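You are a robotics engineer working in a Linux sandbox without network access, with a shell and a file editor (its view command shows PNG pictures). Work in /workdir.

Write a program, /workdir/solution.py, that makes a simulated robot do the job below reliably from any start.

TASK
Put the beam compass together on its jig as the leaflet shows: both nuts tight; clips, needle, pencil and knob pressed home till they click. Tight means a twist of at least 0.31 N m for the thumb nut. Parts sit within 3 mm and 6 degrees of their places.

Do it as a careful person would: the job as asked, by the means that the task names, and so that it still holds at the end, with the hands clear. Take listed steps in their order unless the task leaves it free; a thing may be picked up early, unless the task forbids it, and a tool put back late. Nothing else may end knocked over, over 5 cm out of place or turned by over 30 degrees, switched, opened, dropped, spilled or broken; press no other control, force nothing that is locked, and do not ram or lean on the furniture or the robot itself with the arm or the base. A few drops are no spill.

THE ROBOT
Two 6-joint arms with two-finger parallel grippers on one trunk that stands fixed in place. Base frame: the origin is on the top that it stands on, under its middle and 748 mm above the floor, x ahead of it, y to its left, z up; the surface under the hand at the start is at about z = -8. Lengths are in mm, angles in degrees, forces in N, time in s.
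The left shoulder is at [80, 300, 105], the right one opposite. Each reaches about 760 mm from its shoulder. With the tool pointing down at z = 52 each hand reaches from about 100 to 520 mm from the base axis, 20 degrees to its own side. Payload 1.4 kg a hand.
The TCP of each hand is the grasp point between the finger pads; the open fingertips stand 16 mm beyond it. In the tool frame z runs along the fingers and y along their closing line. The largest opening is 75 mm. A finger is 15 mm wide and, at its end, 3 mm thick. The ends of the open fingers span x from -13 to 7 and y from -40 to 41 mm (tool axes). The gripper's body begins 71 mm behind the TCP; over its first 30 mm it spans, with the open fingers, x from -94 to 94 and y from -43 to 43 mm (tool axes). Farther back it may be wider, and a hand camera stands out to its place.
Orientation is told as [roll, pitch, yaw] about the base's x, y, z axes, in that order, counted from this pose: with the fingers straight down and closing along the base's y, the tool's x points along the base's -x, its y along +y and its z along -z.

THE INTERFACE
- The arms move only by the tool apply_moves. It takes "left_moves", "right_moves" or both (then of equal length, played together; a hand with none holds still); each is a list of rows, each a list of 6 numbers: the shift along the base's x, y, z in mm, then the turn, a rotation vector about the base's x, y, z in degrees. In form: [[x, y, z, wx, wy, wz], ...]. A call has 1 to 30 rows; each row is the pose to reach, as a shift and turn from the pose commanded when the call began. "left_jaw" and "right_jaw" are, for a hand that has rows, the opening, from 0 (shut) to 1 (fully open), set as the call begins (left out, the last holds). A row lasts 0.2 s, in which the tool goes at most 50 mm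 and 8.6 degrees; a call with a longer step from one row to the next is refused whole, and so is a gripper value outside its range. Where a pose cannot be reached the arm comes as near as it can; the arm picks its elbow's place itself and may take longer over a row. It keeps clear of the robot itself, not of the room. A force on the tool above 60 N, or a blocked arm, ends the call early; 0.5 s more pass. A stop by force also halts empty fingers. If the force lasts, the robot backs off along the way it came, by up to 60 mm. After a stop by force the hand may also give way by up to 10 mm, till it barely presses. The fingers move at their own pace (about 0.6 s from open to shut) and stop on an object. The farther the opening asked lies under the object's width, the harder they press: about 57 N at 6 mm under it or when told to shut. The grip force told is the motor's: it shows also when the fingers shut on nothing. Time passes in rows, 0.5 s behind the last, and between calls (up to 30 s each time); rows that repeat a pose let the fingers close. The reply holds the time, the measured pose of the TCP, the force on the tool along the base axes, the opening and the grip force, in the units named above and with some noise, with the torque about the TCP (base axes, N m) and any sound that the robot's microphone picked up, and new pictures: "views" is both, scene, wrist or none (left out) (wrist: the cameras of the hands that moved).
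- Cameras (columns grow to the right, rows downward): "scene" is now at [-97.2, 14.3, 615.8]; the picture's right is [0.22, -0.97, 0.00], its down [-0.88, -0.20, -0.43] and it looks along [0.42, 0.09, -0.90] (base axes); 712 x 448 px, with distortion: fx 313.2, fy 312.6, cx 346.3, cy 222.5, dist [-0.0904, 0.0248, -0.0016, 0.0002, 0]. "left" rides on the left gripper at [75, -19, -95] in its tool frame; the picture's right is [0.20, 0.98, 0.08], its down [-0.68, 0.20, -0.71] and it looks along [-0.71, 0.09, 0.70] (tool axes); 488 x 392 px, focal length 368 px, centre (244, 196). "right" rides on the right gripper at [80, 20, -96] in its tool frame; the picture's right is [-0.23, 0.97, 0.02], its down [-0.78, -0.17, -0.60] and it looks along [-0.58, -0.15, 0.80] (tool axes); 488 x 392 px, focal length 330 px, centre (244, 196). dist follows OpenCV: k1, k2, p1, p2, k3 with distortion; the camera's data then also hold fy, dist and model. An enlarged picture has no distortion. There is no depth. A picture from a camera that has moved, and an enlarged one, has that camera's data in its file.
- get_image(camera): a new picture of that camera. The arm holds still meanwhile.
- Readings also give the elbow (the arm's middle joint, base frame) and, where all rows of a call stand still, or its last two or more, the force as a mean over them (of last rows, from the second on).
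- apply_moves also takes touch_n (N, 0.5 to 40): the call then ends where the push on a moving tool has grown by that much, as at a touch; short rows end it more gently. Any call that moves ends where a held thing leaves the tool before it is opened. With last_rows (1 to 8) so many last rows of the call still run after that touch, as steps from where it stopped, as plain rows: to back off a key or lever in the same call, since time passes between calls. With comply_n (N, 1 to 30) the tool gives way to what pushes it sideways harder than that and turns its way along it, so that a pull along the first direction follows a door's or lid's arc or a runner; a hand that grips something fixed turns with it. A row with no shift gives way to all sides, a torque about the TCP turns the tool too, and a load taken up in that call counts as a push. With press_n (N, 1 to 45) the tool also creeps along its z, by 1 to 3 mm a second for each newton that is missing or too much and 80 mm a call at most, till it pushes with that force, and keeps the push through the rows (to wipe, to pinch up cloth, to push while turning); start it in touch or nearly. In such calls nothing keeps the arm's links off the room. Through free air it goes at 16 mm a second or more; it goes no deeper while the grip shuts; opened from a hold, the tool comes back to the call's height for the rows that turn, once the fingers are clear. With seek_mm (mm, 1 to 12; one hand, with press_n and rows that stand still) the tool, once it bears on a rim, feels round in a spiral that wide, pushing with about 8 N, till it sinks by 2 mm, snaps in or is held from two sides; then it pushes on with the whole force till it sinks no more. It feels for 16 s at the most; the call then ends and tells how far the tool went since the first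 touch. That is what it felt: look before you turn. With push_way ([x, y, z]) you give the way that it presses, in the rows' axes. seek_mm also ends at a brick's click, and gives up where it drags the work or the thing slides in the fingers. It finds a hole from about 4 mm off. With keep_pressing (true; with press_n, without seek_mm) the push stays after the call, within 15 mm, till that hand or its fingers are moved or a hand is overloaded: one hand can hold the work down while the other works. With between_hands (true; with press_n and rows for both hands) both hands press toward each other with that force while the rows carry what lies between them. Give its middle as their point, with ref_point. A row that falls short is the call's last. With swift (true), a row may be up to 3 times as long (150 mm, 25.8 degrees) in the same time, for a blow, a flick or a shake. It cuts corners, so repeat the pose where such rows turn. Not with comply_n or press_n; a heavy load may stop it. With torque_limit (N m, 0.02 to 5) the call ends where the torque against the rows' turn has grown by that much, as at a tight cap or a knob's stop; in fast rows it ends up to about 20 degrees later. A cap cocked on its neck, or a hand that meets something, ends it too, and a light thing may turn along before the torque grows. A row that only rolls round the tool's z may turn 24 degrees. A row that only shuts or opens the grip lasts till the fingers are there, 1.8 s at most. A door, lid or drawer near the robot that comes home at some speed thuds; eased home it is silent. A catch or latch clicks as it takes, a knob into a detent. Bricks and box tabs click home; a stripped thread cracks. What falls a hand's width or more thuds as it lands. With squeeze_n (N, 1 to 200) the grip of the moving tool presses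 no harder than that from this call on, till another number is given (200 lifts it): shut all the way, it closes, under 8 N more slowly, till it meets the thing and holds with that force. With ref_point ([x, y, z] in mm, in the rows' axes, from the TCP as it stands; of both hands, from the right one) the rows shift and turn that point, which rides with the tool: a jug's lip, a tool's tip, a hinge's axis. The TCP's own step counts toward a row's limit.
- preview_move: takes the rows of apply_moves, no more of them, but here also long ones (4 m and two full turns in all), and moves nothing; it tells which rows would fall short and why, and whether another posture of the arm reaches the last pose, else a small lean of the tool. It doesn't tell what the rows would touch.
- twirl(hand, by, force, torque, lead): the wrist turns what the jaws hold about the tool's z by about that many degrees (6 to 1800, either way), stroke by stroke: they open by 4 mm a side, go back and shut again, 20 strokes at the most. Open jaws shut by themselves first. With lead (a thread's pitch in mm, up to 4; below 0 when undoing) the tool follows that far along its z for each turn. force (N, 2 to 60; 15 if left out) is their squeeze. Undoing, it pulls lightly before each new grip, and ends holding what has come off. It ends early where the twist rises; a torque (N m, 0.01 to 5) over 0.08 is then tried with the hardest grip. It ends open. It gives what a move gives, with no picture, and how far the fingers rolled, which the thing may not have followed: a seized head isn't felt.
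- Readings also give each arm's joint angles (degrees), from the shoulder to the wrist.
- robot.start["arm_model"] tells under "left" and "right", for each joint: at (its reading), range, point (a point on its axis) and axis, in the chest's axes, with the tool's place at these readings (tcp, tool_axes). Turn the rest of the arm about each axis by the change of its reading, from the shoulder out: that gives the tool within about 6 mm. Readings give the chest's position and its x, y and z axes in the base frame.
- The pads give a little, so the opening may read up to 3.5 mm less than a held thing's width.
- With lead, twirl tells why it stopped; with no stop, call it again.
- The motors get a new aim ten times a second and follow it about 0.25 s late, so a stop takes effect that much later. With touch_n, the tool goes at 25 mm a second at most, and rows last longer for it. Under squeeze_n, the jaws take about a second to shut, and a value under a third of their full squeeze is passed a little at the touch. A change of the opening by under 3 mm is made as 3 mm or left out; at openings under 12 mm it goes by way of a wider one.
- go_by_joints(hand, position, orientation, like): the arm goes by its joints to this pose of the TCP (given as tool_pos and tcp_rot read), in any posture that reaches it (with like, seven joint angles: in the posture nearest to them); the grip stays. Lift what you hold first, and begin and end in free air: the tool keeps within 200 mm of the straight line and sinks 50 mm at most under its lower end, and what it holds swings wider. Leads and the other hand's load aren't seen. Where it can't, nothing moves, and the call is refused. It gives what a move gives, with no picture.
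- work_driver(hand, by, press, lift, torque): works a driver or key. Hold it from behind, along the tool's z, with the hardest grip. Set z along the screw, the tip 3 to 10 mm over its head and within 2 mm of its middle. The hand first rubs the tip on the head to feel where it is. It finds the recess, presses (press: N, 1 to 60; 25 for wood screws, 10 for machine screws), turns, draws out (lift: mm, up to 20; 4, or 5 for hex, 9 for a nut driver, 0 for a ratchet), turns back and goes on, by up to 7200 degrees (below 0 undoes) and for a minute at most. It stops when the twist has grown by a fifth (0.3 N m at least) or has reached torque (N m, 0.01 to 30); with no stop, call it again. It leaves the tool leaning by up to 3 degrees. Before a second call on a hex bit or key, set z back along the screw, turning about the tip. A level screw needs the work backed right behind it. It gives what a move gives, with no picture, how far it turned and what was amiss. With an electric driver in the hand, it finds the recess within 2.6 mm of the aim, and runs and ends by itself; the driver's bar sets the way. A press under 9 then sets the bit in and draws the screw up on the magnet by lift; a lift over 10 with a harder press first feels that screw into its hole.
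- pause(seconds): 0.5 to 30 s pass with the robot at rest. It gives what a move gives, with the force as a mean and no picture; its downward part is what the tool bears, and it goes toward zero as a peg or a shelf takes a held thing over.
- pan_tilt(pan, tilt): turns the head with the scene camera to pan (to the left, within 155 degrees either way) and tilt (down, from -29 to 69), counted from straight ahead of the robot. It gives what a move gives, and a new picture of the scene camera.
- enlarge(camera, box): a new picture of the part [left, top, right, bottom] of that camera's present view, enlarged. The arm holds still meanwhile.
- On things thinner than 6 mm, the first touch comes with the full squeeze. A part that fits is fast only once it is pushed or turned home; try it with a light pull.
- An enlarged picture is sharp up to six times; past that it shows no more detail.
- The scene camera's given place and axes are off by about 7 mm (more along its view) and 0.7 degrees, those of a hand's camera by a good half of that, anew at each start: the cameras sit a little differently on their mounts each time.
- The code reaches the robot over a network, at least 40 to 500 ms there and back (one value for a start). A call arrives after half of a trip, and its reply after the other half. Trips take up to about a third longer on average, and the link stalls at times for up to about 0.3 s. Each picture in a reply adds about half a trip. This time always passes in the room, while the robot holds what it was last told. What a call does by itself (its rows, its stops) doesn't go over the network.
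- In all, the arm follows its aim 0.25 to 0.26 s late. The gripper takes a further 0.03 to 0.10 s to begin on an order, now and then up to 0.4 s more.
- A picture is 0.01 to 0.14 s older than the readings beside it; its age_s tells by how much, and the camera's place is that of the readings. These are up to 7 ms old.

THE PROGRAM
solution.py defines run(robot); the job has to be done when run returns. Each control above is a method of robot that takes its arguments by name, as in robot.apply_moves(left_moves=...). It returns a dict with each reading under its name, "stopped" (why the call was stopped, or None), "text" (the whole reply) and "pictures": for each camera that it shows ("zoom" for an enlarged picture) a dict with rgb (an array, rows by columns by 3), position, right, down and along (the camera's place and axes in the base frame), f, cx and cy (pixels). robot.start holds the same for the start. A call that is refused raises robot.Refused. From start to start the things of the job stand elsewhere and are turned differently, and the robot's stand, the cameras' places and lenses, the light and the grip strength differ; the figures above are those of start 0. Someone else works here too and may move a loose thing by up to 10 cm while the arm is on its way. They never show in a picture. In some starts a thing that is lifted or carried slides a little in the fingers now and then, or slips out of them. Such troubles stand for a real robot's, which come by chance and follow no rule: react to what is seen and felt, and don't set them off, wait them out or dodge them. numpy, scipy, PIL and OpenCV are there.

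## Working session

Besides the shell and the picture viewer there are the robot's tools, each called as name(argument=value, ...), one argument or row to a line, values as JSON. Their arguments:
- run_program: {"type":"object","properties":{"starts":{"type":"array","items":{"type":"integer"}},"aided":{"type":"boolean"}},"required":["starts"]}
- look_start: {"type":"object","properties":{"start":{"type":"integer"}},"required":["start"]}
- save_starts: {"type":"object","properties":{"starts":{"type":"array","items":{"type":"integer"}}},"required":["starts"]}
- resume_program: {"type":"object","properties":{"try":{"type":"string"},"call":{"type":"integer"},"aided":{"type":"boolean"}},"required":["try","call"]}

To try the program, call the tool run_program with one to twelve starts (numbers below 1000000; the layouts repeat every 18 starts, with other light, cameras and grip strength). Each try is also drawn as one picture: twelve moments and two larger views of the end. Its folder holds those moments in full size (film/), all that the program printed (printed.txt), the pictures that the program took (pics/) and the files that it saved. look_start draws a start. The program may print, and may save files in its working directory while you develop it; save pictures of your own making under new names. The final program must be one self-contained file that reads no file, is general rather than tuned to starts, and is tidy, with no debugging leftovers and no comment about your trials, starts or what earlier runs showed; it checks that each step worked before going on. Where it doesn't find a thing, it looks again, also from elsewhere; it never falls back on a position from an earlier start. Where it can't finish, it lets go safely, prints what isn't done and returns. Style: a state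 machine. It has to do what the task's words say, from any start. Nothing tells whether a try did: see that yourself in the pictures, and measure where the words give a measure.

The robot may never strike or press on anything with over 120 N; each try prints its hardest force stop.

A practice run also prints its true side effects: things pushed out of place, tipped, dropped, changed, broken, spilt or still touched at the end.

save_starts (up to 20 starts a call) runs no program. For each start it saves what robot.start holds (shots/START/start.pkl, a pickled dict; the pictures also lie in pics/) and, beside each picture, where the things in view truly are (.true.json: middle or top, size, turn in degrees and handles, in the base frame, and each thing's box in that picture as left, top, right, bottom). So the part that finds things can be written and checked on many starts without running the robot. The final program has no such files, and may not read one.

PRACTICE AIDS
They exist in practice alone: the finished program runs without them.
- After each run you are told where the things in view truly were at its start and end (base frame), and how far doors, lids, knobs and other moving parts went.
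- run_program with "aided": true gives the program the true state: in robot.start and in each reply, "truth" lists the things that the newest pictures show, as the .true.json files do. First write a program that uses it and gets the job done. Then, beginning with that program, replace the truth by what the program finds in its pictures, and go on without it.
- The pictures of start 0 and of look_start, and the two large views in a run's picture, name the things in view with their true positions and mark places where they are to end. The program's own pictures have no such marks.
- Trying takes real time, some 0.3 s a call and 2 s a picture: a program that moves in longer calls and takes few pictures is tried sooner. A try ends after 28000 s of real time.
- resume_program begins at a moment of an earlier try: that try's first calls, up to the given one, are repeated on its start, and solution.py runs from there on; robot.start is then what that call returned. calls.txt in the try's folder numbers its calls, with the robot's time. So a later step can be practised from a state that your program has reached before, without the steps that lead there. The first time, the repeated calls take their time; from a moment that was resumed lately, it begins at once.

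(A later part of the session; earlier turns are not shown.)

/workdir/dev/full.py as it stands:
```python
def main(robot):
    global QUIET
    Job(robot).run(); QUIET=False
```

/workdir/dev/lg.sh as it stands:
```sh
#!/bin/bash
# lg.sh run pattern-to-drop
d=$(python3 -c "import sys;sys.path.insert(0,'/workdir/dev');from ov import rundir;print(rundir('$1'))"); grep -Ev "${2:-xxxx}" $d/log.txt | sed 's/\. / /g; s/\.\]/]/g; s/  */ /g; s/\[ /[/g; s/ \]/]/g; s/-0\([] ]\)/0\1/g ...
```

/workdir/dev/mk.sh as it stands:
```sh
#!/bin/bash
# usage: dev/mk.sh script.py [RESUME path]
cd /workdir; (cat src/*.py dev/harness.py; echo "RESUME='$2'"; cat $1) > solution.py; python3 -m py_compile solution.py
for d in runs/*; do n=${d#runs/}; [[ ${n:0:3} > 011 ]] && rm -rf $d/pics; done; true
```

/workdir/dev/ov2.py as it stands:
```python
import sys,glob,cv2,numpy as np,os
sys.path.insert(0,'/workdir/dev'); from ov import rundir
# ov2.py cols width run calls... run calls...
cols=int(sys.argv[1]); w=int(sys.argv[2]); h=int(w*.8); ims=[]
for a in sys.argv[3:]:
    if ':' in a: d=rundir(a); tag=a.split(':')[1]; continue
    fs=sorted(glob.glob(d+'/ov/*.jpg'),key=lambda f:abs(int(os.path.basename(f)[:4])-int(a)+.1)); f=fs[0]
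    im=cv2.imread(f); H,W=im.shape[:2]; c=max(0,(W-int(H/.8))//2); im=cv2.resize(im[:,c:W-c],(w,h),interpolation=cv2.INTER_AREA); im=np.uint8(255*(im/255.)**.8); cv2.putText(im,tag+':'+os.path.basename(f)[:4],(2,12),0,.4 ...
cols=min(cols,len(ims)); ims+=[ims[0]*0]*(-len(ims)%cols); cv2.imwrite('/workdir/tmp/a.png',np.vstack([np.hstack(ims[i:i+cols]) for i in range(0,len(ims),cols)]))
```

```bash
cd /workdir && dev/lg.sh 037:13 'nudge|photo|miss|CHECKP|exam|dip| wind|torque grew|preview' 150 | grep -v "see .* jig" | head -90
```

```text
1178 1850s see scene needle head False [0.15 e0.19 b0.25 c0.53 sh0.40 su6] [0.36 e0.44 b0.58 c0.58 sh0.36 su4] d 0.0mm 0.0deg
1178 1850s see scene nut 1 True [0.78 e0.84 b0.89 c0.89 sh0.67 su7] d 8.1mm 10.1deg
1179 1850s see scene pencil head False [0.42 e0.51 b0.54 c0.86 sh0.40 su20] [0.51 e0.56 b0.59 c0.85 sh0.38 su5] d 0.0mm 0.0deg
1179 1850s see scene nut 2 True [0.70 e0.81 b0.89 c0.76 sh0.79 su12] d 8.5mm 10.7deg
1187 1868s aim 3 2.8
1197 1879s push r [0 0 -10] F [1 1 10] [0.1 0.1 0] d [-0.4 -0.4 -1.4 -0.2 0.1 0] False
1198 1880s push r [0 0 0] F [3 4 4] [0 0.1 0] d [0.2 0.3 1.1 0.1 -0.1 0] False
1200 1884s STOOD UP right 0.4
1202 1890s see scene needle head True [0.67 e0.75 b0.83 c0.80 sh0.35 su4] d 1.7mm 1.7deg
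1202 1890s see scene nut 1 True [0.81 e0.84 b0.89 c0.91 sh0.53 su1] d 0.6mm 1.6deg
1203 1890s see scene pencil head True [0.88 e0.89 b0.89 c0.99 sh0.36 su3] d 1.4mm 1.4deg
1203 1890s see scene nut 2 True [0.75 e0.81 b0.86 c0.83 sh0.71 su0] d 1.0mm 0.5deg
1205 1894s see left needle head True [0.65 e0.74 b0.85 c0.74 sh0.35 su5] [0.69 e0.77 b0.87 c0.77 sh0.36 su2] d 1.1mm 0.7deg
1206 1894s see left pencil head True [0.76 e0.77 b0.77 c1.00 sh0.37 su5] d 0.8mm 1.0deg
1207 1894s see left needle head True [0.67 e0.74 b0.81 c0.79 sh0.36 su1] d 0.2mm 0.2deg
1207 1894s see left pencil head True [0.82 e0.82 b0.82 c1.00 sh0.37 su0] d 0.1mm 0.1deg
1207 1894s see left beam True [0.81 e0.84 b0.85 c0.93 sh0.52 su3] d 0.7mm 0.7deg
1208 1894s see left needle head True [0.84 e0.85 b0.85 c1.00 sh0.14 su1] d 0.2mm 0.0deg
1208 1894s see left pad 1 True [0.89 e0.93 b0.94 c0.93 sh0.20 su5] d 1.1mm 3.6deg
1209 1894s see left pencil head True [0.68 e0.69 b0.69 c1.00 sh0.23 su4] d 0.1mm 0.3deg
1209 1894s see left pad 2 True [0.76 e0.82 b0.82 c0.89 sh0.25 su6] d 1.4mm 3.1deg
1210 1894s see left needle head True [0.82 e0.82 b0.82 c1.00 sh0.14 su2] d 0.1mm 0.1deg
1210 1894s see left nut 1 True [0.80 e0.82 b0.82 c0.97 sh0.30 su2] d 0.8mm 2.2deg
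1211 1894s see left pencil head True [0.70 e0.71 b0.71 c1.00 sh0.21 su2] d 0.1mm 0.2deg
1211 1894s see left nut 2 True [0.83 e0.86 b0.88 c0.95 sh0.85 su4] d 1.3mm 1.0deg
1212 1894s see left beam True [0.68 e0.72 b0.72 c0.98 sh0.09 su10] d 0.7mm 1.2deg
1212 1894s see left clip 1 True [0.98 e0.99 b0.99 c1.00 sh0.30 su2] d 1.0mm 1.7deg
1213 1894s see left beam True [0.62 e0.75 b0.79 c0.57 sh0.07 su3] [0.73 e0.83 b0.85 c0.72 sh0.05 su1] d 0.5mm 0.4deg
1213 1894s see left clip 2 True [0.84 e0.85 b0.85 c0.99 sh0.35 su3] d 0.8mm 2.6deg
1214 1894s see left needle head True [0.70 e0.77 b0.86 c0.79 sh0.39 su1] d 0.2mm 0.1deg
1214 1894s see left needle True [0.75 e0.79 b0.80 c0.89 sh0.51 su1] d 0.6mm 0.2deg
1215 1894s see left pencil head True [0.78 e0.78 b0.78 c1.00 sh0.40 su0] d 0.0mm 0.1deg
1215 1894s see left pencil True [0.68 e0.77 b0.88 c0.72 sh0.79 su0] d 0.3mm 0.4deg
1216 1894s see left needle True [0.84 e0.92 b0.95 c0.78 sh0.27 su0] d 0.1mm 0.0deg
1216 1894s see left knob True [0.87 e0.88 b0.88 c1.00 sh1.00 su2] d 0.9mm 1.0deg
1219 1908s see right needle head True [0.72 e0.76 b0.76 c1.00 sh0.42 su11] d 0.5mm 1.3deg
1220 1908s see right pencil head True [0.78 e0.79 b0.79 c1.00 sh0.41 su2] d 0.2mm 0.2deg
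1221 1908s see right needle head True [0.74 e0.75 b0.75 c0.99 sh0.42 su1] d 0.1mm 0.1deg
1221 1908s see right pencil head True [0.83 e0.83 b0.83 c1.00 sh0.41 su0] d 0.1mm 0.1deg
1221 1908s see right beam True [0.79 e0.81 b0.82 c0.95 sh0.48 su1] d 0.3mm 0.2deg
1222 1908s see right needle head True [0.66 e0.67 b0.67 c1.00 sh0.32 su2] [0.75 e0.75 b0.75 c1.00 sh0.32 su2] d 3.2mm 1.8deg
1222 1908s see right pad 1 True [0.80 e0.84 b0.84 c0.97 sh0.25 su9] d 0.8mm 1.7deg
1223 1908s see right pencil head True [0.73 e0.73 b0.73 c1.00 sh0.14 su0] d 0.1mm 0.1deg
1223 1908s see right pad 2 True [0.69 e0.77 b0.78 c0.86 sh0.20 su13] d 0.8mm 1.8deg
1224 1908s see right needle head True [0.75 e0.76 b0.76 c1.00 sh0.22 su1] d 0.3mm 0.2deg
1224 1908s see right nut 1 True [0.71 e0.76 b0.76 c1.00 sh0.91 su17] d 1.0mm 2.4deg
1225 1908s see right pencil head True [0.76 e0.77 b0.77 c1.00 sh0.14 su1] d 0.0mm 0.0deg
1225 1908s see right nut 2 True [0.76 e0.80 b0.83 c0.92 sh0.54 su6] d 0.7mm 0.6deg
1226 1908s see right beam True [0.82 e0.84 b0.85 c0.95 sh0.09 su4] d 0.6mm 0.4deg
1226 1908s see right clip 1 None d 0.0mm 0.0deg
1227 1908s see right beam True [0.75 e0.80 b0.81 c0.89 sh0.14 su2] d 0.1mm 0.3deg
1227 1908s see right clip 2 True [0.78 e0.80 b0.80 c1.00 sh0.74 su6] d 0.3mm 1.2deg
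1228 1908s see right needle head True [0.72 e0.74 b0.74 c0.96 sh0.42 su4] d 1.3mm 0.2deg
1228 1908s see right needle True [0.73 e0.77 b0.78 c0.89 sh0.49 su1] d 0.3mm 0.2deg
1229 1908s see right pencil head True [0.83 e0.83 b0.83 c1.00 sh0.40 su1] d 0.1mm 0.1deg
1229 1908s see right pencil True [0.64 e0.71 b0.80 c0.76 sh0.79 su1] [0.65 e0.73 b0.81 c0.75 sh0.78 su1] d 0.3mm 0.3deg
1230 1908s see right needle True [0.93 e0.97 b0.98 c0.89 sh0.18 su0] d 0.0mm 0.0deg
1230 1908s see right knob True [0.82 e0.85 b0.86 c0.93 sh0.91 su4] d 0.4mm 1.0deg
1231 1918s FINAL needle head [1.2 -0.9 1.8 0.5 0.2 0.6]
1231 1918s FINAL pencil head [-0.3 0.4 0.6 0.5 0.1 0.1]
1231 1918s FINAL beam [-0.1 2.6 -0.5 2 -0.4 -1]
1231 1918s FINAL pad 1 [-0.7 1.8 -1.5 0.8 -0.8 -2.7]
1231 1918s FINAL pad 2 [0 0.5 0.2 0.2 -1.5 -1]
1231 1918s FINAL nut 1 [-1.4 1.2 -1.3 0.1 -1.1 0]
1231 1918s FINAL nut 2 [0 0.2 -0.3 0.4 0.5 0]
1231 1918s FINAL clip 1 [-0.2 -2.1 2.2 1.7 -0.3 0.2]
1231 1918s FINAL clip 2 [0.3 -0.1 0.1 -0.3 -0.4 -1.1]
1231 1918s FINAL needle [-1.9 1.2 -1.4 -0.1 -0.1 0]
1231 1918s FINAL pencil [0 0 -0.1 -0.1 0 0]
1231 1918s FINAL knob [-0.2 0.2 0.5 0.7 0.3 0]
1231 1918s END cpu 5
```

```bash
cd /workdir && dev/mk.sh dev/full.py && rm -rf bak/src_038 && cp -r src bak/src_038 && df -h /workdir | tail -1
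```

```text
/dev/vda        252G  9.3G   72G  12% /
```

run_program(
  starts=[126,127,128,129,130,131,132,133,134,135],
  aided=true,
)

```text
start 126: the program ran to its end; ended at 1083 s after 722 calls; force stops 0; side effects: beam clip is still touched; picture: runs/038_start126/film.png
truly, at the start (base frame, mm): needle head middle [433.0, 241.0, 31.0], turned 9.0 degrees; pencil head middle [418.0, 399.0, 21.0], turned -126.0 degrees; compass beam middle [354.0, -254.0, 19.0], turned 179.0 degrees; pressure pad middle [381.0, 340.0, 14.0], turned -104.0 degrees; pressure pad middle [365.0, 272.0, 14.0], turned -104.0 degrees; thumb nut middle [241.0, 392.0, 0.0], turned -175.0 degrees; end clip middle [209.0, -158.0, 9.0], turned 161.0 degrees; thumb nut middle [218.0, 304.0, 0.0], turned 68.0 degrees; end clip middle [280.0, -139.0, 9.0], turned 130.0 degrees; compass needle middle [232.0, -153.0, 62.0], turned -91.0 degrees; holder pencil middle [235.0, -220.0, 67.0], turned -3.0 degrees; wooden knob middle [407.0, -66.0, 5.0], turned 167.0 degrees; head board middle [378.0, 305.0, 1.0], turned -104.0 degrees; beam board middle [355.0, -204.0, 27.0], turned -91.0 degrees; white t-shirt middle [359.0, -505.0, 32.0], its own corners (two of the hem, then the upper outer ends) [[360.0, -443.0, -2.0], [363.0, -506.0, -2.0], [264.0, -542.0, -2.0], [438.0, -458.0, -2.0]], the middle of its top edge [354.0, -595.0, 0.0], 19% lying open; laundry tray middle [353.0, -504.0, 22.0], turned -91.0 degrees
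truly, at the end (base frame, mm): compass beam middle [322.0, 58.0, 83.0], turned -91.0 degrees; end clip middle [215.0, -188.0, 12.0], turned 117.0 degrees; end clip middle [285.0, -151.0, 9.0], turned 131.0 degrees; compass needle middle [239.0, -166.0, 62.0], turned -89.0 degrees; holder pencil middle [270.0, -311.0, 3.0], turned 27.0 degrees; wooden knob middle [407.0, -66.0, 5.0], turned 167.0 degrees; beam board middle [364.0, -212.0, 27.0], turned -89.0 degrees; compass jig middle [306.0, 57.0, 39.0], turned -91.0 degrees; laundry tray middle [353.0, -504.0, 22.0], turned -91.0 degrees; white t-shirt middle [359.0, -505.0, 32.0], its own corners (two of the hem, then the upper outer ends) [[360.0, -443.0, -2.0], [363.0, -506.0, -2.0], [264.0, -542.0, -2.0], [438.0, -458.0, -2.0]], the middle of its top edge [354.0, -595.0, 0.0], 19% lying open
PLAN: no hand can bring the clip 1 to its place
SET_DOWN: the left hand does not get into place
SET_DOWN: the left hand does not get into place
SET_DOWN: the left hand does not get into place
SET_DOWN: the left hand does not get into place
SET_DOWN: the left hand does not get into place
SET_DOWN: the left hand does not get into place
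SET_DOWN: the left hand does not get into place
crashed

start 127: the program ran to its end; ended at 1842 s after 1183 calls; force stops 0; side effects: beam needle is still touched; beam nut is still touched; picture: runs/038_start127/film.png
truly, at the start (base frame, mm): needle head middle [521.0, 470.0, 30.0], turned -32.0 degrees; pencil head middle [531.0, 407.0, 30.0], turned 70.0 degrees; compass beam middle [319.0, -102.0, 19.0], turned 173.0 degrees; pressure pad middle [452.0, 521.0, 15.0], turned -115.0 degrees; pressure pad middle [422.0, 457.0, 15.0], turned -115.0 degrees; thumb nut middle [377.0, 569.0, 10.0], turned 13.0 degrees; end clip middle [400.0, 49.0, 1.0], turned -57.0 degrees; thumb nut middle [516.0, 326.0, 1.0], turned -92.0 degrees; end clip middle [256.0, -8.0, 10.0], turned -44.0 degrees; compass needle middle [213.0, 8.0, 61.0], turned -97.0 degrees; holder pencil middle [206.0, -42.0, 66.0], turned -97.0 degrees; wooden knob middle [307.0, 60.0, 6.0], turned 165.0 degrees; white t-shirt middle [276.0, -335.0, 32.0], its own corners (two of the hem, then the upper outer ends) [[291.0, -275.0, -1.0], [280.0, -337.0, -1.0], [175.0, -350.0, -2.0], [363.0, -307.0, -2.0]], the middle of its top edge [251.0, -422.0, 1.0], 19% lying open; laundry tray middle [271.0, -332.0, 20.0], turned -104.0 degrees; beam board middle [325.0, -54.0, 27.0], turned -97.0 degrees; head board middle [443.0, 487.0, 2.0], turned -115.0 degrees
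truly, at the end (base frame, mm): needle head middle [369.0, 299.0, 78.0], turned -105.0 degrees; compass beam middle [364.0, 222.0, 81.0], turned 76.0 degrees; pressure pad middle [383.0, 296.0, 93.0], turned -105.0 degrees; pressure pad middle [345.0, 148.0, 93.0], turned -106.0 degrees; thumb nut middle [382.0, 295.0, 104.0], turned -42.0 degrees; end clip middle [392.0, 332.0, 85.0], turned -104.0 degrees; thumb nut middle [345.0, 148.0, 104.0], turned 124.0 degrees; compass needle middle [353.0, 303.0, 80.0], turned -61.0 degrees; compass jig middle [348.0, 225.0, 38.0], turned -104.0 degrees; head board middle [443.0, 487.0, 2.0], turned -115.0 degrees; compass leaflet middle [668.0, 222.0, 126.0], turned -108.0 degrees; beam board middle [325.0, -54.0, 27.0], turned -97.0 degrees
TAKE: the left hand does not get into place
TAKE: the clip 1 is not where it should be
BRACE: the right hand does not get into place
BRACE: the right hand does not get into place
TAKE: the clip 2 is not where it should be
TAKE: the clip 2 is not where it should be
TAKE: the clip 2 is not where it should be
TAKE: the clip 2 is not where it should be
crashed

start 128: the program ran to its end; ended at 1960 s after 1278 calls; force stops 0; side effects: none; picture: runs/038_start128/film.png
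truly, at the start (base frame, mm): needle head middle [406.0, 161.0, 26.0], turned 63.0 degrees; pencil head middle [336.0, 346.0, 35.0], turned -176.0 degrees; compass beam middle [323.0, -289.0, 24.0], turned 4.0 degrees; pressure pad middle [241.0, 317.0, 19.0], turned -87.0 degrees; pressure pad middle [245.0, 242.0, 19.0], turned -87.0 degrees; thumb nut middle [188.0, 335.0, 14.0], turned 152.0 degrees; end clip middle [394.0, -75.0, 6.0], turned 95.0 degrees; thumb nut middle [290.0, 226.0, 14.0], turned -145.0 degrees; end clip middle [366.0, -201.0, 15.0], turned 179.0 degrees; compass needle middle [200.0, -203.0, 65.0], turned -86.0 degrees; holder pencil middle [204.0, -253.0, 70.0], turned -86.0 degrees; wooden knob middle [173.0, -156.0, 10.0], turned 160.0 degrees; beam board middle [320.0, -242.0, 31.0], turned -86.0 degrees; head board middle [249.0, 280.0, 7.0], turned -87.0 degrees; white t-shirt middle [356.0, -543.0, 37.0], its own corners (two of the hem, then the upper outer ends) [[353.0, -481.0, 4.0], [360.0, -544.0, 4.0], [264.0, -586.0, 4.0], [432.0, -491.0, 4.0]], the middle of its top edge [356.0, -634.0, 6.0], 19% lying open; flag middle [342.0, 549.0, 17.0], its own corners [[316.0, 472.0, 4.0], [282.0, 567.0, 0.0], [284.0, 633.0, 0.0], [439.0, 520.0, 1.0]], 36% lying open
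truly, at the end (base frame, mm): needle head middle [280.0, 86.0, 82.0], turned -87.0 degrees; pencil head middle [286.0, -63.0, 82.0], turned -87.0 degrees; compass beam middle [297.0, 13.0, 84.0], turned 93.0 degrees; pressure pad middle [293.0, 87.0, 96.0], turned -88.0 degrees; thumb nut middle [300.0, -62.0, 107.0], turned 37.0 degrees; end clip middle [302.0, -98.0, 88.0], turned -88.0 degrees; thumb nut middle [293.0, 87.0, 107.0], turned 37.0 degrees; end clip middle [292.0, 124.0, 88.0], turned 93.0 degrees; compass needle middle [263.0, 85.0, 78.0], turned -35.0 degrees; holder pencil middle [270.0, -63.0, 83.0], turned 1.0 degrees; wooden knob middle [263.0, 85.0, 135.0], turned -160.0 degrees; white t-shirt middle [356.0, -543.0, 37.0], its own corners (two of the hem, then the upper outer ends) [[353.0, -481.0, 4.0], [360.0, -544.0, 4.0], [264.0, -586.0, 4.0], [432.0, -491.0, 4.0]], the middle of its top edge [356.0, -634.0, 6.0], 19% lying open; beam board middle [320.0, -242.0, 31.0], turned -86.0 degrees; head board middle [249.0, 280.0, 7.0], turned -87.0 degrees; laundry tray middle [350.0, -542.0, 25.0], turned -88.0 degrees; flag middle [342.0, 549.0, 17.0], its own corners [[316.0, 472.0, 4.0], [282.0, 567.0, 0.0], [284.0, 633.0, 0.0], [439.0, 520.0, 1.0]], 36% lying open
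INSERT: the beam does not get over its seat
SCREW: the nut 2 is not where it should be
TAKE: the clip 2 is not where it should be
INSERT: the needle does not get over its seat
The compass is assembled.

start 129: the program ran to its end; ended at 621 s after 447 calls; force stops 0; side effects: beam jig is still touched; picture: runs/038_start129/film.png
truly, at the start (base frame, mm): needle head middle [461.0, 83.0, 19.0], turned -40.0 degrees; pencil head middle [439.0, 293.0, 29.0], turned 129.0 degrees; compass beam middle [322.0, -142.0, -4.0], turned 1.0 degrees; pressure pad middle [367.0, 302.0, 14.0], turned -95.0 degrees; pressure pad middle [360.0, 227.0, 14.0], turned -95.0 degrees; thumb nut middle [312.0, 348.0, 7.0], turned -162.0 degrees; end clip middle [393.0, -231.0, 8.0], turned -152.0 degrees; thumb nut middle [427.0, 235.0, 9.0], turned 1.0 degrees; end clip middle [198.0, -269.0, -1.0], turned 166.0 degrees; compass needle middle [246.0, -219.0, 57.0], turned 10.0 degrees; holder pencil middle [251.0, -267.0, 62.0], turned -83.0 degrees; wooden knob middle [423.0, -122.0, 4.0], turned -80.0 degrees; head board middle [369.0, 264.0, 1.0], turned -95.0 degrees; beam board middle [364.0, -250.0, 24.0], turned -83.0 degrees; flag middle [479.0, 524.0, 11.0], its own corners [[442.0, 452.0, -3.0], [423.0, 552.0, -7.0], [436.0, 616.0, -7.0], [570.0, 480.0, -6.0]], 36% lying open; white t-shirt middle [321.0, -557.0, 31.0], its own corners (two of the hem, then the upper outer ends) [[328.0, -495.0, -2.0], [325.0, -558.0, -2.0], [223.0, -585.0, -3.0], [404.0, -518.0, -3.0]], the middle of its top edge [307.0, -646.0, 0.0], 19% lying open
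truly, at the end (base frame, mm): needle head middle [327.0, 86.0, 73.0], turned -91.0 degrees; compass beam middle [328.0, -142.0, -4.0], turned 1.0 degrees; end clip middle [393.0, -231.0, 8.0], turned -152.0 degrees; end clip middle [198.0, -269.0, -1.0], turned 166.0 degrees; compass needle middle [246.0, -219.0, 57.0], turned 10.0 degrees; holder pencil middle [251.0, -267.0, 62.0], turned -83.0 degrees; wooden knob middle [423.0, -122.0, 4.0], turned -80.0 degrees; beam board middle [364.0, -250.0, 24.0], turned -83.0 degrees; compass jig middle [324.0, 14.0, 35.0], turned -91.0 degrees; compass leaflet middle [641.0, -58.0, 125.0], turned -96.0 degrees; laundry tray middle [315.0, -555.0, 18.0], turned -97.0 degrees; white t-shirt middle [321.0, -557.0, 31.0], its own corners (two of the hem, then the upper outer ends) [[328.0, -495.0, -2.0], [325.0, -558.0, -2.0], [223.0, -585.0, -3.0], [404.0, -518.0, -3.0]], the middle of its top edge [307.0, -646.0, 0.0], 19% lying open
PLAN: no hand can bring the beam to its place
PLAN: no hand can bring the beam to its place
PLAN: no hand can bring the beam to its place
TAKE: the left hand does not get into place
TAKE: the right hand does not get into place
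TAKE: the right hand does not get into place
TAKE: the right hand does not get into place
TAKE: the left hand does not get into place
crashed

start 130: the program ran to its end; ended at 2066 s after 1383 calls; force stops 0; side effects: none; picture: runs/038_start130/film.png
truly, at the start (base frame, mm): needle head middle [384.0, 251.0, 28.0], turned -109.0 degrees; pencil head middle [377.0, 361.0, 22.0], turned 37.0 degrees; compass beam middle [397.0, -273.0, 16.0], turned -175.0 degrees; pressure pad middle [326.0, 314.0, 13.0], turned -97.0 degrees; pressure pad middle [317.0, 239.0, 13.0], turned -97.0 degrees; thumb nut middle [232.0, 307.0, 8.0], turned -66.0 degrees; end clip middle [403.0, -214.0, 8.0], turned -130.0 degrees; thumb nut middle [267.0, 236.0, 8.0], turned 115.0 degrees; end clip middle [418.0, -116.0, -1.0], turned 45.0 degrees; compass needle middle [277.0, -192.0, 56.0], turned -85.0 degrees; holder pencil middle [281.0, -239.0, 61.0], turned -85.0 degrees; wooden knob middle [456.0, -90.0, 3.0], turned 17.0 degrees; head board middle [327.0, 276.0, 1.0], turned -97.0 degrees; beam board middle [394.0, -227.0, 24.0], turned -85.0 degrees; white t-shirt middle [433.0, -517.0, 31.0], its own corners (two of the hem, then the upper outer ends) [[426.0, -456.0, -2.0], [437.0, -518.0, -2.0], [344.0, -567.0, -3.0], [505.0, -460.0, -3.0]], the middle of its top edge [440.0, -608.0, -1.0], 19% lying open; laundry tray middle [427.0, -517.0, 19.0], turned -84.0 degrees
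truly, at the end (base frame, mm): needle head middle [299.0, 105.0, 73.0], turned -84.0 degrees; pencil head middle [315.0, -38.0, 73.0], turned -84.0 degrees; compass beam middle [321.0, 36.0, 75.0], turned -84.0 degrees; pressure pad middle [312.0, 107.0, 86.0], turned -85.0 degrees; thumb nut middle [312.0, 107.0, 97.0], turned 40.0 degrees; end clip middle [309.0, 143.0, 79.0], turned 96.0 degrees; thumb nut middle [328.0, -37.0, 97.0], turned 130.0 degrees; end clip middle [333.0, -72.0, 79.0], turned -85.0 degrees; compass needle middle [284.0, 104.0, 69.0], turned -51.0 degrees; holder pencil middle [300.0, -40.0, 74.0], turned -113.0 degrees; wooden knob middle [284.0, 104.0, 124.0], turned 55.0 degrees; head board middle [327.0, 276.0, 1.0], turned -97.0 degrees; white t-shirt middle [433.0, -517.0, 31.0], its own corners (two of the hem, then the upper outer ends) [[426.0, -456.0, -2.0], [437.0, -518.0, -2.0], [344.0, -567.0, -3.0], [505.0, -460.0, -3.0]], the middle of its top edge [440.0, -608.0, -1.0], 19% lying open; beam board middle [393.0, -227.0, 24.0], turned -85.0 degrees; flag middle [343.0, 572.0, 11.0], its own corners [[323.0, 493.0, -3.0], [282.0, 586.0, -7.0], [280.0, 651.0, -7.0], [442.0, 549.0, -6.0]], 36% lying open; laundry tray middle [427.0, -517.0, 19.0], turned -84.0 degrees
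TAKE: the nut 2 is not where it should be
TAKE: the clip 1 is not where it should be
TAKE: the clip 2 is not where it should be
INSERT: the needle does not get over its seat
INSERT: the needle does not get over its seat
The compass is assembled.

start 131: the program ran to its end; ended at 1526 s after 1100 calls; force stops 0; side effects: none; picture: runs/038_start131/film.png
truly, at the start (base frame, mm): needle head middle [381.0, 98.0, 17.0], turned 63.0 degrees; pencil head middle [382.0, 242.0, 26.0], turned 178.0 degrees; compass beam middle [318.0, -308.0, 15.0], turned -179.0 degrees; pressure pad middle [311.0, 290.0, 11.0], turned -101.0 degrees; pressure pad middle [296.0, 211.0, 11.0], turned -101.0 degrees; thumb nut middle [282.0, 318.0, 6.0], turned 155.0 degrees; end clip middle [303.0, -171.0, -2.0], turned -100.0 degrees; thumb nut middle [376.0, 163.0, 6.0], turned -86.0 degrees; end clip middle [164.0, -259.0, -2.0], turned 66.0 degrees; compass needle middle [189.0, -213.0, 52.0], turned 79.0 degrees; holder pencil middle [215.0, -278.0, 59.0], turned 94.0 degrees; wooden knob middle [358.0, -208.0, 11.0], turned -49.0 degrees; head board middle [310.0, 249.0, -1.0], turned -101.0 degrees; beam board middle [317.0, -262.0, 22.0], turned -89.0 degrees; flag middle [382.0, 530.0, 9.0], its own corners [[350.0, 455.0, -5.0], [324.0, 553.0, -8.0], [332.0, 618.0, -8.0], [476.0, 492.0, -7.0]], 36% lying open; white t-shirt middle [302.0, -560.0, 30.0], its own corners (two of the hem, then the upper outer ends) [[305.0, -498.0, -4.0], [306.0, -561.0, -4.0], [206.0, -595.0, -4.0], [382.0, -515.0, -4.0]], the middle of its top edge [295.0, -650.0, -2.0], 19% lying open
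truly, at the end (base frame, mm): needle head middle [266.0, 76.0, 71.0], turned -94.0 degrees; pencil head middle [260.0, -68.0, 71.0], turned -94.0 degrees; compass beam middle [276.0, 4.0, 73.0], turned -93.0 degrees; pressure pad middle [272.0, -69.0, 85.0], turned -95.0 degrees; thumb nut middle [273.0, -69.0, 95.0], turned -127.0 degrees; end clip middle [281.0, 111.0, 77.0], turned 87.0 degrees; thumb nut middle [279.0, 75.0, 95.0], turned 26.0 degrees; end clip middle [135.0, -289.0, -2.0], turned -135.0 degrees; compass needle middle [103.0, -213.0, -4.0], turned -158.0 degrees; wooden knob middle [351.0, -222.0, 11.0], turned -14.0 degrees; compass jig middle [261.0, 3.0, 33.0], turned -93.0 degrees; beam board middle [316.0, -281.0, 22.0], turned -84.0 degrees; head board middle [310.0, 249.0, -1.0], turned -101.0 degrees; compass leaflet middle [584.0, 1.0, 123.0], turned -94.0 degrees; laundry tray middle [296.0, -559.0, 18.0], turned -93.0 degrees
truly, parts that move: light switch rocker turns from -7 (shut) to 7 (open) degrees: 7 at the start, 7 to 7 on the way, 7 at the end
APPROACH: the nut 2 is not where it was
SCREW: the left hand does not get into place
INSERT: the clip 1 does not get over its seat
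APPROACH: the clip 2 is not where it was
PLAN: no hand can bring the clip 2 to its place
APPROACH: the right arm did not get there: out of reach
APPROACH: the clip 2 is not where it was
APPROACH: the clip 2 is not where it was
crashed

start 132: the program ran to its end; ended at 2398 s after 1576 calls; force stops 0; side effects: none; picture: runs/038_start132/film.png
truly, at the start (base frame, mm): needle head middle [438.0, 146.0, 22.0], turned -17.0 degrees; pencil head middle [523.0, 342.0, 22.0], turned 26.0 degrees; compass beam middle [293.0, -270.0, 19.0], turned -1.0 degrees; pressure pad middle [366.0, 350.0, 15.0], turned 66.0 degrees; pressure pad middle [357.0, 277.0, 15.0], turned -100.0 degrees; thumb nut middle [292.0, 382.0, 10.0], turned -119.0 degrees; end clip middle [306.0, -166.0, 10.0], turned 81.0 degrees; thumb nut middle [274.0, 271.0, 10.0], turned 43.0 degrees; end clip middle [380.0, -89.0, 0.0], turned -93.0 degrees; compass needle middle [171.0, -169.0, 63.0], turned -91.0 degrees; holder pencil middle [170.0, -221.0, 68.0], turned -91.0 degrees; wooden knob middle [366.0, -235.0, 15.0], turned 37.0 degrees; head board middle [370.0, 316.0, 2.0], turned -100.0 degrees; beam board middle [294.0, -219.0, 27.0], turned -91.0 degrees; white t-shirt middle [255.0, -507.0, 32.0], its own corners (two of the hem, then the upper outer ends) [[266.0, -446.0, -2.0], [259.0, -509.0, -2.0], [156.0, -529.0, -2.0], [341.0, -474.0, -2.0]], the middle of its top edge [235.0, -596.0, 0.0], 19% lying open; compass jig middle [293.0, 56.0, 39.0], turned -101.0 degrees
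truly, at the end (base frame, mm): needle head middle [307.0, 134.0, 80.0], turned -101.0 degrees; pencil head middle [278.0, -21.0, 80.0], turned -101.0 degrees; compass beam middle [306.0, 54.0, 84.0], turned 79.0 degrees; pressure pad middle [318.0, 133.0, 97.0], turned -102.0 degrees; thumb nut middle [288.0, -23.0, 108.0], turned -117.0 degrees; end clip middle [283.0, -61.0, 89.0], turned -100.0 degrees; thumb nut middle [317.0, 132.0, 108.0], turned 70.0 degrees; end clip middle [326.0, 170.0, 88.0], turned -101.0 degrees; compass needle middle [290.0, 137.0, 73.0], turned -48.0 degrees; holder pencil middle [261.0, -17.0, 79.0], turned 19.0 degrees; wooden knob middle [282.0, 139.0, 133.0], turned -84.0 degrees; white t-shirt middle [265.0, -509.0, 30.0], its own corners (two of the hem, then the upper outer ends) [[276.0, -448.0, -2.0], [268.0, -511.0, -2.0], [165.0, -530.0, -2.0], [350.0, -475.0, -2.0]], the middle of its top edge [245.0, -597.0, 0.0], 19% lying open; head board middle [370.0, 316.0, 2.0], turned -100.0 degrees; laundry tray middle [261.0, -508.0, 21.0], turned -100.0 degrees; beam board middle [295.0, -218.0, 27.0], turned -91.0 degrees; flag middle [486.0, 560.0, 11.0], its own corners [[444.0, 491.0, -2.0], [432.0, 592.0, -6.0], [449.0, 655.0, -6.0], [574.0, 510.0, -5.0]], 36% lying open
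INSERT: the pad 2 does not enter
INSERT: the pad 2 does not enter
TAKE: the left hand does not get into place
TAKE: the right hand does not get into place
TAKE: the right hand does not get into place
TAKE: the left hand does not get into place
TAKE: the left hand does not get into place
Not done: needle head, pencil head, beam, pad 1, pad 2, nut 1, nut 2, clip 1, clip 2, needle, knob

start 133: the program ran to its end; ended at 1979 s after 1535 calls; force stops 0; side effects: beam bar is still touched; picture: runs/038_start133/film.png
truly, at the start (base frame, mm): needle head middle [402.0, 92.0, 21.0], turned -32.0 degrees; pencil head middle [331.0, 249.0, 30.0], turned 162.0 degrees; compass beam middle [447.0, -411.0, 19.0], turned 7.0 degrees; pressure pad middle [270.0, 178.0, 15.0], turned -64.0 degrees; pressure pad middle [302.0, 110.0, 15.0], turned -64.0 degrees; thumb nut middle [230.0, 123.0, 11.0], turned 1.0 degrees; end clip middle [362.0, -316.0, 10.0], turned -129.0 degrees; thumb nut middle [341.0, 108.0, 11.0], turned 62.0 degrees; end clip middle [457.0, -251.0, 2.0], turned 172.0 degrees; compass needle middle [326.0, -322.0, 58.0], turned 63.0 degrees; holder pencil middle [331.0, -383.0, 63.0], turned -83.0 degrees; wooden knob middle [377.0, -275.0, 6.0], turned 140.0 degrees; beam board middle [442.0, -366.0, 26.0], turned -83.0 degrees; flag middle [298.0, 414.0, 14.0], its own corners [[287.0, 334.0, 0.0], [236.0, 421.0, -4.0], [226.0, 486.0, -4.0], [399.0, 403.0, -3.0]], 36% lying open; head board middle [292.0, 147.0, 3.0], turned -64.0 degrees; compass jig middle [323.0, -125.0, 37.0], turned -77.0 degrees
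truly, at the end (base frame, mm): needle head middle [309.0, -55.0, 74.0], turned -77.0 degrees; pencil head middle [340.0, -194.0, 74.0], turned -77.0 degrees; compass beam middle [337.0, -122.0, 77.0], turned 103.0 degrees; pressure pad middle [353.0, -191.0, 88.0], turned -78.0 degrees; pressure pad middle [321.0, -52.0, 88.0], turned -79.0 degrees; thumb nut middle [353.0, -191.0, 98.0], turned 129.0 degrees; end clip middle [314.0, -19.0, 80.0], turned 103.0 degrees; thumb nut middle [321.0, -53.0, 98.0], turned -108.0 degrees; end clip middle [361.0, -225.0, 80.0], turned 102.0 degrees; compass needle middle [294.0, -59.0, 70.0], turned 129.0 degrees; holder pencil middle [325.0, -197.0, 76.0], turned -62.0 degrees; compass jig middle [323.0, -125.0, 37.0], turned -77.0 degrees; head board middle [292.0, 148.0, 3.0], turned -64.0 degrees; compass leaflet middle [620.0, -30.0, 128.0], turned -79.0 degrees; beam board middle [441.0, -366.0, 26.0], turned -83.0 degrees
truly, parts that move: light switch rocker turns from -7 (shut) to 7 (open) degrees: 7 at the start, 7 to 7 on the way, 7 at the end
TAKE: the right hand does not get into place
TAKE: the left hand does not get into place
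BRACE: the left hand does not get into place
PRESS: the right arm did not get there: out of reach
PRESS: the right arm has no free way
PRESS: the right arm has no free way
PRESS: the right arm has no free way
PRESS: the right arm has no free way
crashed

start 134: the program ran to its end; ended at 2157 s after 1443 calls; force stops 0; side effects: none; picture: runs/038_start134/film.png
truly, at the start (base frame, mm): needle head middle [390.0, 140.0, 25.0], turned -4.0 degrees; pencil head middle [376.0, 296.0, 34.0], turned 99.0 degrees; compass beam middle [401.0, -313.0, 22.0], turned -164.0 degrees; pressure pad middle [267.0, 327.0, 17.0], turned -82.0 degrees; pressure pad middle [278.0, 255.0, 17.0], turned -82.0 degrees; thumb nut middle [194.0, 339.0, 12.0], turned -81.0 degrees; end clip middle [444.0, -269.0, 13.0], turned 77.0 degrees; thumb nut middle [180.0, 118.0, 4.0], turned 36.0 degrees; end clip middle [235.0, -138.0, 4.0], turned 166.0 degrees; compass needle middle [254.0, -254.0, 66.0], turned -74.0 degrees; holder pencil middle [269.0, -304.0, 71.0], turned -74.0 degrees; wooden knob middle [415.0, -64.0, 8.0], turned 3.0 degrees; beam board middle [386.0, -265.0, 30.0], turned -74.0 degrees; head board middle [278.0, 292.0, 5.0], turned -82.0 degrees; white t-shirt middle [461.0, -513.0, 35.0], its own corners (two of the hem, then the upper outer ends) [[450.0, -452.0, 1.0], [465.0, -513.0, 1.0], [376.0, -568.0, 1.0], [529.0, -451.0, 1.0]], the middle of its top edge [474.0, -603.0, 3.0], 19% lying open; laundry tray middle [455.0, -513.0, 22.0], turned -80.0 degrees
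truly, at the end (base frame, mm): needle head middle [282.0, 105.0, 84.0], turned -80.0 degrees; pencil head middle [310.0, -51.0, 84.0], turned -80.0 degrees; compass beam middle [311.0, 29.0, 87.0], turned -80.0 degrees; end clip middle [290.0, 145.0, 91.0], turned 100.0 degrees; end clip middle [331.0, -86.0, 91.0], turned -80.0 degrees; holder pencil middle [293.0, -54.0, 85.0], turned -92.0 degrees; wooden knob middle [415.0, -64.0, 8.0], turned 3.0 degrees; beam board middle [386.0, -266.0, 30.0], turned -74.0 degrees; white t-shirt middle [461.0, -513.0, 35.0], its own corners (two of the hem, then the upper outer ends) [[450.0, -452.0, 1.0], [465.0, -513.0, 1.0], [376.0, -568.0, 1.0], [529.0, -451.0, 1.0]], the middle of its top edge [474.0, -603.0, 3.0], 19% lying open; laundry tray middle [455.0, -513.0, 22.0], turned -80.0 degrees; head board middle [278.0, 292.0, 5.0], turned -82.0 degrees; compass jig middle [295.0, 27.0, 42.0], turned -80.0 degrees
truly, parts that move: light switch rocker turns from -7 (shut) to 7 (open) degrees: 7 at the start, 7 to 7 on the way, 7 at the end
INSERT: the nut 2 does not get over its seat
TAKE: the left hand does not get into place
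APPROACH: the clip 1 is not where it was
INSERT: the needle does not get over its seat
APPROACH: the knob is not where it was
APPROACH: the knob is not where it was
APPROACH: the knob is not where it was
APPROACH: the knob is not where it was
crashed

start 135: the program ran to its end; ended at 1439 s after 1019 calls; force stops 0; side effects: beam head pencil is still touched; picture: runs/038_start135/film.png
truly, at the start (base frame, mm): needle head middle [479.0, 407.0, 21.0], turned -134.0 degrees; pencil head middle [511.0, 609.0, 30.0], turned 129.0 degrees; compass beam middle [313.0, 2.0, 19.0], turned 169.0 degrees; pressure pad middle [409.0, 629.0, 16.0], turned -103.0 degrees; pressure pad middle [393.0, 559.0, 16.0], turned -103.0 degrees; thumb nut middle [325.0, 631.0, 11.0], turned 23.0 degrees; end clip middle [323.0, 38.0, 10.0], turned 132.0 degrees; thumb nut middle [335.0, 520.0, 2.0], turned -40.0 degrees; end clip middle [396.0, 47.0, 10.0], turned 36.0 degrees; compass needle middle [236.0, 115.0, 58.0], turned -154.0 degrees; holder pencil middle [213.0, 65.0, 63.0], turned 43.0 degrees; wooden knob middle [412.0, 205.0, 7.0], turned -157.0 degrees; white t-shirt middle [294.0, -238.0, 34.0], its own corners (two of the hem, then the upper outer ends) [[307.0, -178.0, 1.0], [298.0, -240.0, 1.0], [194.0, -257.0, 1.0], [380.0, -207.0, 1.0]], the middle of its top edge [272.0, -326.0, 3.0], 19% lying open; laundry tray middle [289.0, -236.0, 25.0], turned -102.0 degrees; head board middle [407.0, 592.0, 4.0], turned -103.0 degrees; compass jig middle [344.0, 324.0, 37.0], turned -102.0 degrees
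truly, at the end (base frame, mm): needle head middle [361.0, 394.0, 74.0], turned -103.0 degrees; pencil head middle [332.0, 256.0, 74.0], turned -104.0 degrees; compass beam middle [359.0, 322.0, 76.0], turned -102.0 degrees; pressure pad middle [374.0, 391.0, 87.0], turned -104.0 degrees; pressure pad middle [344.0, 252.0, 87.0], turned -104.0 degrees; thumb nut middle [344.0, 253.0, 98.0], turned -9.0 degrees; thumb nut middle [374.0, 391.0, 98.0], turned -164.0 degrees; wooden knob middle [412.0, 205.0, 7.0], turned -157.0 degrees; compass jig middle [345.0, 325.0, 37.0], turned -102.0 degrees; head board middle [407.0, 592.0, 4.0], turned -103.0 degrees; compass leaflet middle [660.0, 244.0, 128.0], turned -99.0 degrees
TAKE: the left hand does not get into place
TAKE: the left hand does not get into place
APPROACH: the nut 2 is not where it was
TAKE: the left hand does not get into place
TAKE: the left hand does not get into place
TAKE: the left hand does not get into place
TAKE: the clip 1 is not where it should be
BRACE: the right hand does not get into place
crashed
```

```bash
cd /workdir && cat dev/lg.sh dev/rg.sh; dev/lg.sh 038:126 'see|nudge|photo|miss|CHECKP|push|exam|dip| wind|torque grew|preview' 170 | tail -45
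```

```text
#!/bin/bash
# lg.sh run pattern-to-drop
d=$(python3 -c "import sys;sys.path.insert(0,'/workdir/dev');from ov import rundir;print(rundir('$1'))"); grep -Ev "${2:-xxxx}" $d/log.txt | sed 's/\. / /g; s/\.\]/]/g; s/  */ /g; s/\[ /[/g; s/ \]/]/g; s/-0\([] ]\)/0\1/g' | cut -c1-${3:-170}
#!/bin/bash
# rg.sh run from to [drop] [width]
/workdir/dev/lg.sh $1 "${4:-nudge|CHECKP}" ${5:-120} | awk -v a=$2 -v b=$3 '$1>=a && $1<=b' | cut -d' ' -f1,3-
488 694s VERIFY nut 1 [-0.1 0 -0.2 -0.7 -1.1 0]
497 704s PLAN nut 2 left insert cost 5.5 open 54 lean 15/15 cpu 1.3
501 704s PLAN nut 2 left insert cost 3.9 open 54 lean 15/15 cpu 0.4
513 719s PLAN nut 2 left insert cost 2.4 open 0 lean 15/16 cpu 0.1
524 734s aim 3 1.0
535 744s aim 3 1.7
537 747s INSERT nut 2 [0.5 0.2 6.5 -0.4 1.4 0]
557 786s aim 3 1.9
638 966s VERIFY nut 2 [0 0.1 -0.3 -0.6 0.3 0]
646 975s PLAN clip 1 left insert cost 25.6 open 37 lean 53/38 cpu 4.0
648 975s PLAN clip 1 left set_down cost 28.6 open 37 lean 18/7 cpu 2.5
665 1001s TROUBLE plan no hand can bring the clip 1 to its place
672 1014s aim 1 7.9
672 1014s TROUBLE set_down the left hand does not get into place
679 1024s aim 1 7.4
679 1024s TROUBLE set_down the left hand does not get into place
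686 1034s aim 1 7.2
686 1034s TROUBLE set_down the left hand does not get into place
693 1042s aim 1 7.5
693 1042s TROUBLE set_down the left hand does not get into place
700 1051s aim 1 6.7
700 1051s TROUBLE set_down the left hand does not get into place
707 1061s aim 1 7.1
707 1061s TROUBLE set_down the left hand does not get into place
714 1070s aim 1 7.4
714 1070s TROUBLE set_down the left hand does not get into place
721 1080s aim 1 6.1
721 1080s TROUBLE set_down the left hand does not get into place
721 1080s Traceback (most recent call last):
 File "solution.py", line 2780, in g
 File "solution.py", line 2566, in set_down
 File "solution.py", line 2211, in set_down
 File "solution.py", line 2136, in aim_tips
<run_path>.Trouble: the left hand does not get into place

During handling of the above exception, another exception occurred:

Traceback (most recent call last):
 File "solution.py", line 2763, in run
 File "solution.py", line 2822, in main
 File "solution.py", line 2422, in run
 File "solution.py", line 2783, in g
RuntimeError: too many

721 1080s END cpu 82
```

```bash
cd /workdir && dev/rg.sh 038:126 638 680 'nudge|CHECKP' 150; python3 dev/ov2.py 4 400 038:126 645 647 652 655 659 662 665 671
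```

```text
638 see scene jig True [0.84 e0.89 b0.91 c0.86 sh0.26 su0] d 0.1mm 0.1deg
638 see scene pencil head True [0.85 e0.88 b0.90 c0.94 sh0.51 su1] d 0.1mm 0.2deg
638 see scene nut 2 True [0.96 e0.97 b0.97 c1.00 sh0.16 su0] d 0.1mm 0.1deg
638 VERIFY nut 2 [0 0.1 -0.3 -0.6 0.3 0]
639 see scene jig True [0.85 e0.89 b0.90 c0.89 sh0.65 su0] d 0.1mm 0.0deg
640 see scene clip 1 True [0.80 e0.80 b0.80 c0.99 sh0.95 su0] d 0.6mm 0.0deg
645 see left jig True [0.96 e0.97 b0.97 c1.00 sh0.02 su2] d 1.0mm 0.2deg
645 see left beam board True [0.69 e0.73 b0.73 c0.94 sh0.54 su7] d 1.9mm 0.8deg
645 see left pencil None [0.42 e0.70 b0.88 c0.00 sh0.19 su1] [0.43 e0.72 b0.91 c0.00 sh0.19 su1] d 0.0mm 0.0deg
645 see left needle True [0.85 e0.87 b0.87 c0.98 sh0.51 su4] d 2.7mm 3.6deg
645 see left clip 2 True [0.68 e0.70 b0.70 c0.97 sh1.00 su3] d 2.3mm 0.5deg
646 exam left clip 1 0.83 [212 -159 4] up [-1 0 0]
646 see left clip 1 True [0.83 e0.83 b0.83 c0.99 sh0.93 su0] d 0.1mm 0.0deg
646 exam settle clip 1 [0 0.5 0.3]
646 PLAN clip 1 left insert cost 25.6 open 37 lean 53/38 cpu 4.0
648 PLAN clip 1 left set_down cost 28.6 open 37 lean 18/7 cpu 2.5
651 see left jig None d 0.0mm 0.0deg
651 see left beam board True [0.80 e0.83 b0.83 c1.00 sh0.33 su10] d 4.4mm 0.3deg
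651 see left pencil True [0.97 e0.98 b0.98 c1.00 sh0.31 su3] d 3.9mm 0.8deg
651 see left needle True [0.69 e0.77 b0.80 c0.76 sh0.75 su3] d 0.9mm 1.4deg
651 see left clip 2 None [0.62 e0.62 b0.62 c1.00 sh0.11 su0] d 0.0mm 0.0deg
652 see left clip 1 True [0.78 e0.80 b0.80 c0.98 sh1.00 su4] d 1.0mm 0.4deg
654 see left clip 1 True [0.80 e0.80 b0.80 c0.99 sh1.00 su1] d 0.6mm 0.1deg
654 miss [-1.33 0.71 -3.22 -0.27 -0.31 -0.01] F [-0.4 -7.3 -0.1]
656 see left clip 1 True [0.80 e0.80 b0.80 c1.00 sh1.00 su1] d 0.3mm 0.1deg
656 miss [-0.73 1.23 -3.32 -0.4 -0.18 -0.06] F [-0.2 -2.2 -0.6]
658 see left clip 1 True [0.77 e0.78 b0.78 c0.99 sh1.00 su0] d 0.2mm 0.1deg
658 miss [-0.52 0.36 -1.37 -0.35 -0.11 -0.07] F [-1 2.1 -2.1]
660 see left clip 1 True [0.73 e0.74 b0.74 c0.97 sh1.00 su2] d 0.8mm 0.1deg
660 miss [0.04 -1.44 3.37 0.31 0.33 0.19] F [-1.5 6.4 -1.1]
662 see left clip 1 True [0.70 e0.72 b0.72 c0.95 sh1.00 su0] d 0.1mm 0.0deg
662 miss [-0.53 1.17 -0.87 0.06 0.11 -0.1] F [0.7 -1.5 1]
665 see left clip 1 True [0.83 e0.88 b0.89 c0.96 sh0.43 su12] d 4.0mm 3.3deg
665 TROUBLE plan no hand can bring the clip 1 to its place
670 see left beam board True [0.75 e0.81 b0.81 c1.00 sh0.30 su20] d 4.9mm 1.0deg
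670 see left pencil None d 0.0mm 0.0deg
670 see left needle True [0.68 e0.79 b0.80 c0.85 sh0.72 su21] d 6.8mm 1.2deg
670 see left clip 2 None d 0.0mm 0.0deg
672 see left beam board True [0.67 e0.69 b0.69 c1.00 sh0.35 su5] d 3.1mm 0.4deg
672 see left pencil None d 0.0mm 0.0deg
672 see left needle True [0.81 e0.87 b0.88 c0.84 sh0.32 su1] d 1.4mm 0.0deg
672 see left clip 2 True [0.80 e0.84 b0.84 c1.00 sh0.84 su14] d 5.8mm 1.9deg
672 miss [23.63 -16.37 -7.48 6.38 8.25 -0.06] F [-0.7 3.6 0.8]
672 aim 1 7.9
672 TROUBLE set_down the left hand does not get into place
677 see left beam board True [0.77 e0.78 b0.78 c0.99 sh0.35 su1] d 1.4mm 0.2deg
677 see left pencil None d 0.0mm 0.0deg
677 see left needle True [0.74 e0.79 b0.80 c0.87 sh0.57 su1] d 1.8mm 0.6deg
677 see left clip 2 True [0.88 e0.88 b0.88 c1.00 sh0.41 su1] d 1.6mm 0.2deg
679 see left beam board True [0.71 e0.72 b0.72 c1.00 sh0.37 su1] d 1.0mm 0.1deg
679 see left pencil None d 0.0mm 0.0deg
679 see left needle True [0.69 e0.81 b0.84 c0.64 sh0.32 su0] d 0.7mm 0.3deg
679 see left clip 2 True [0.84 e0.84 b0.85 c1.00 sh0.90 su2] d 1.7mm 0.4deg
679 miss [22.13 -17.89 -6.13 6.5 8.27 0.29] F [-1.6 5.3 1.4]
679 aim 1 7.4
679 TROUBLE set_down the left hand does not get into place
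```

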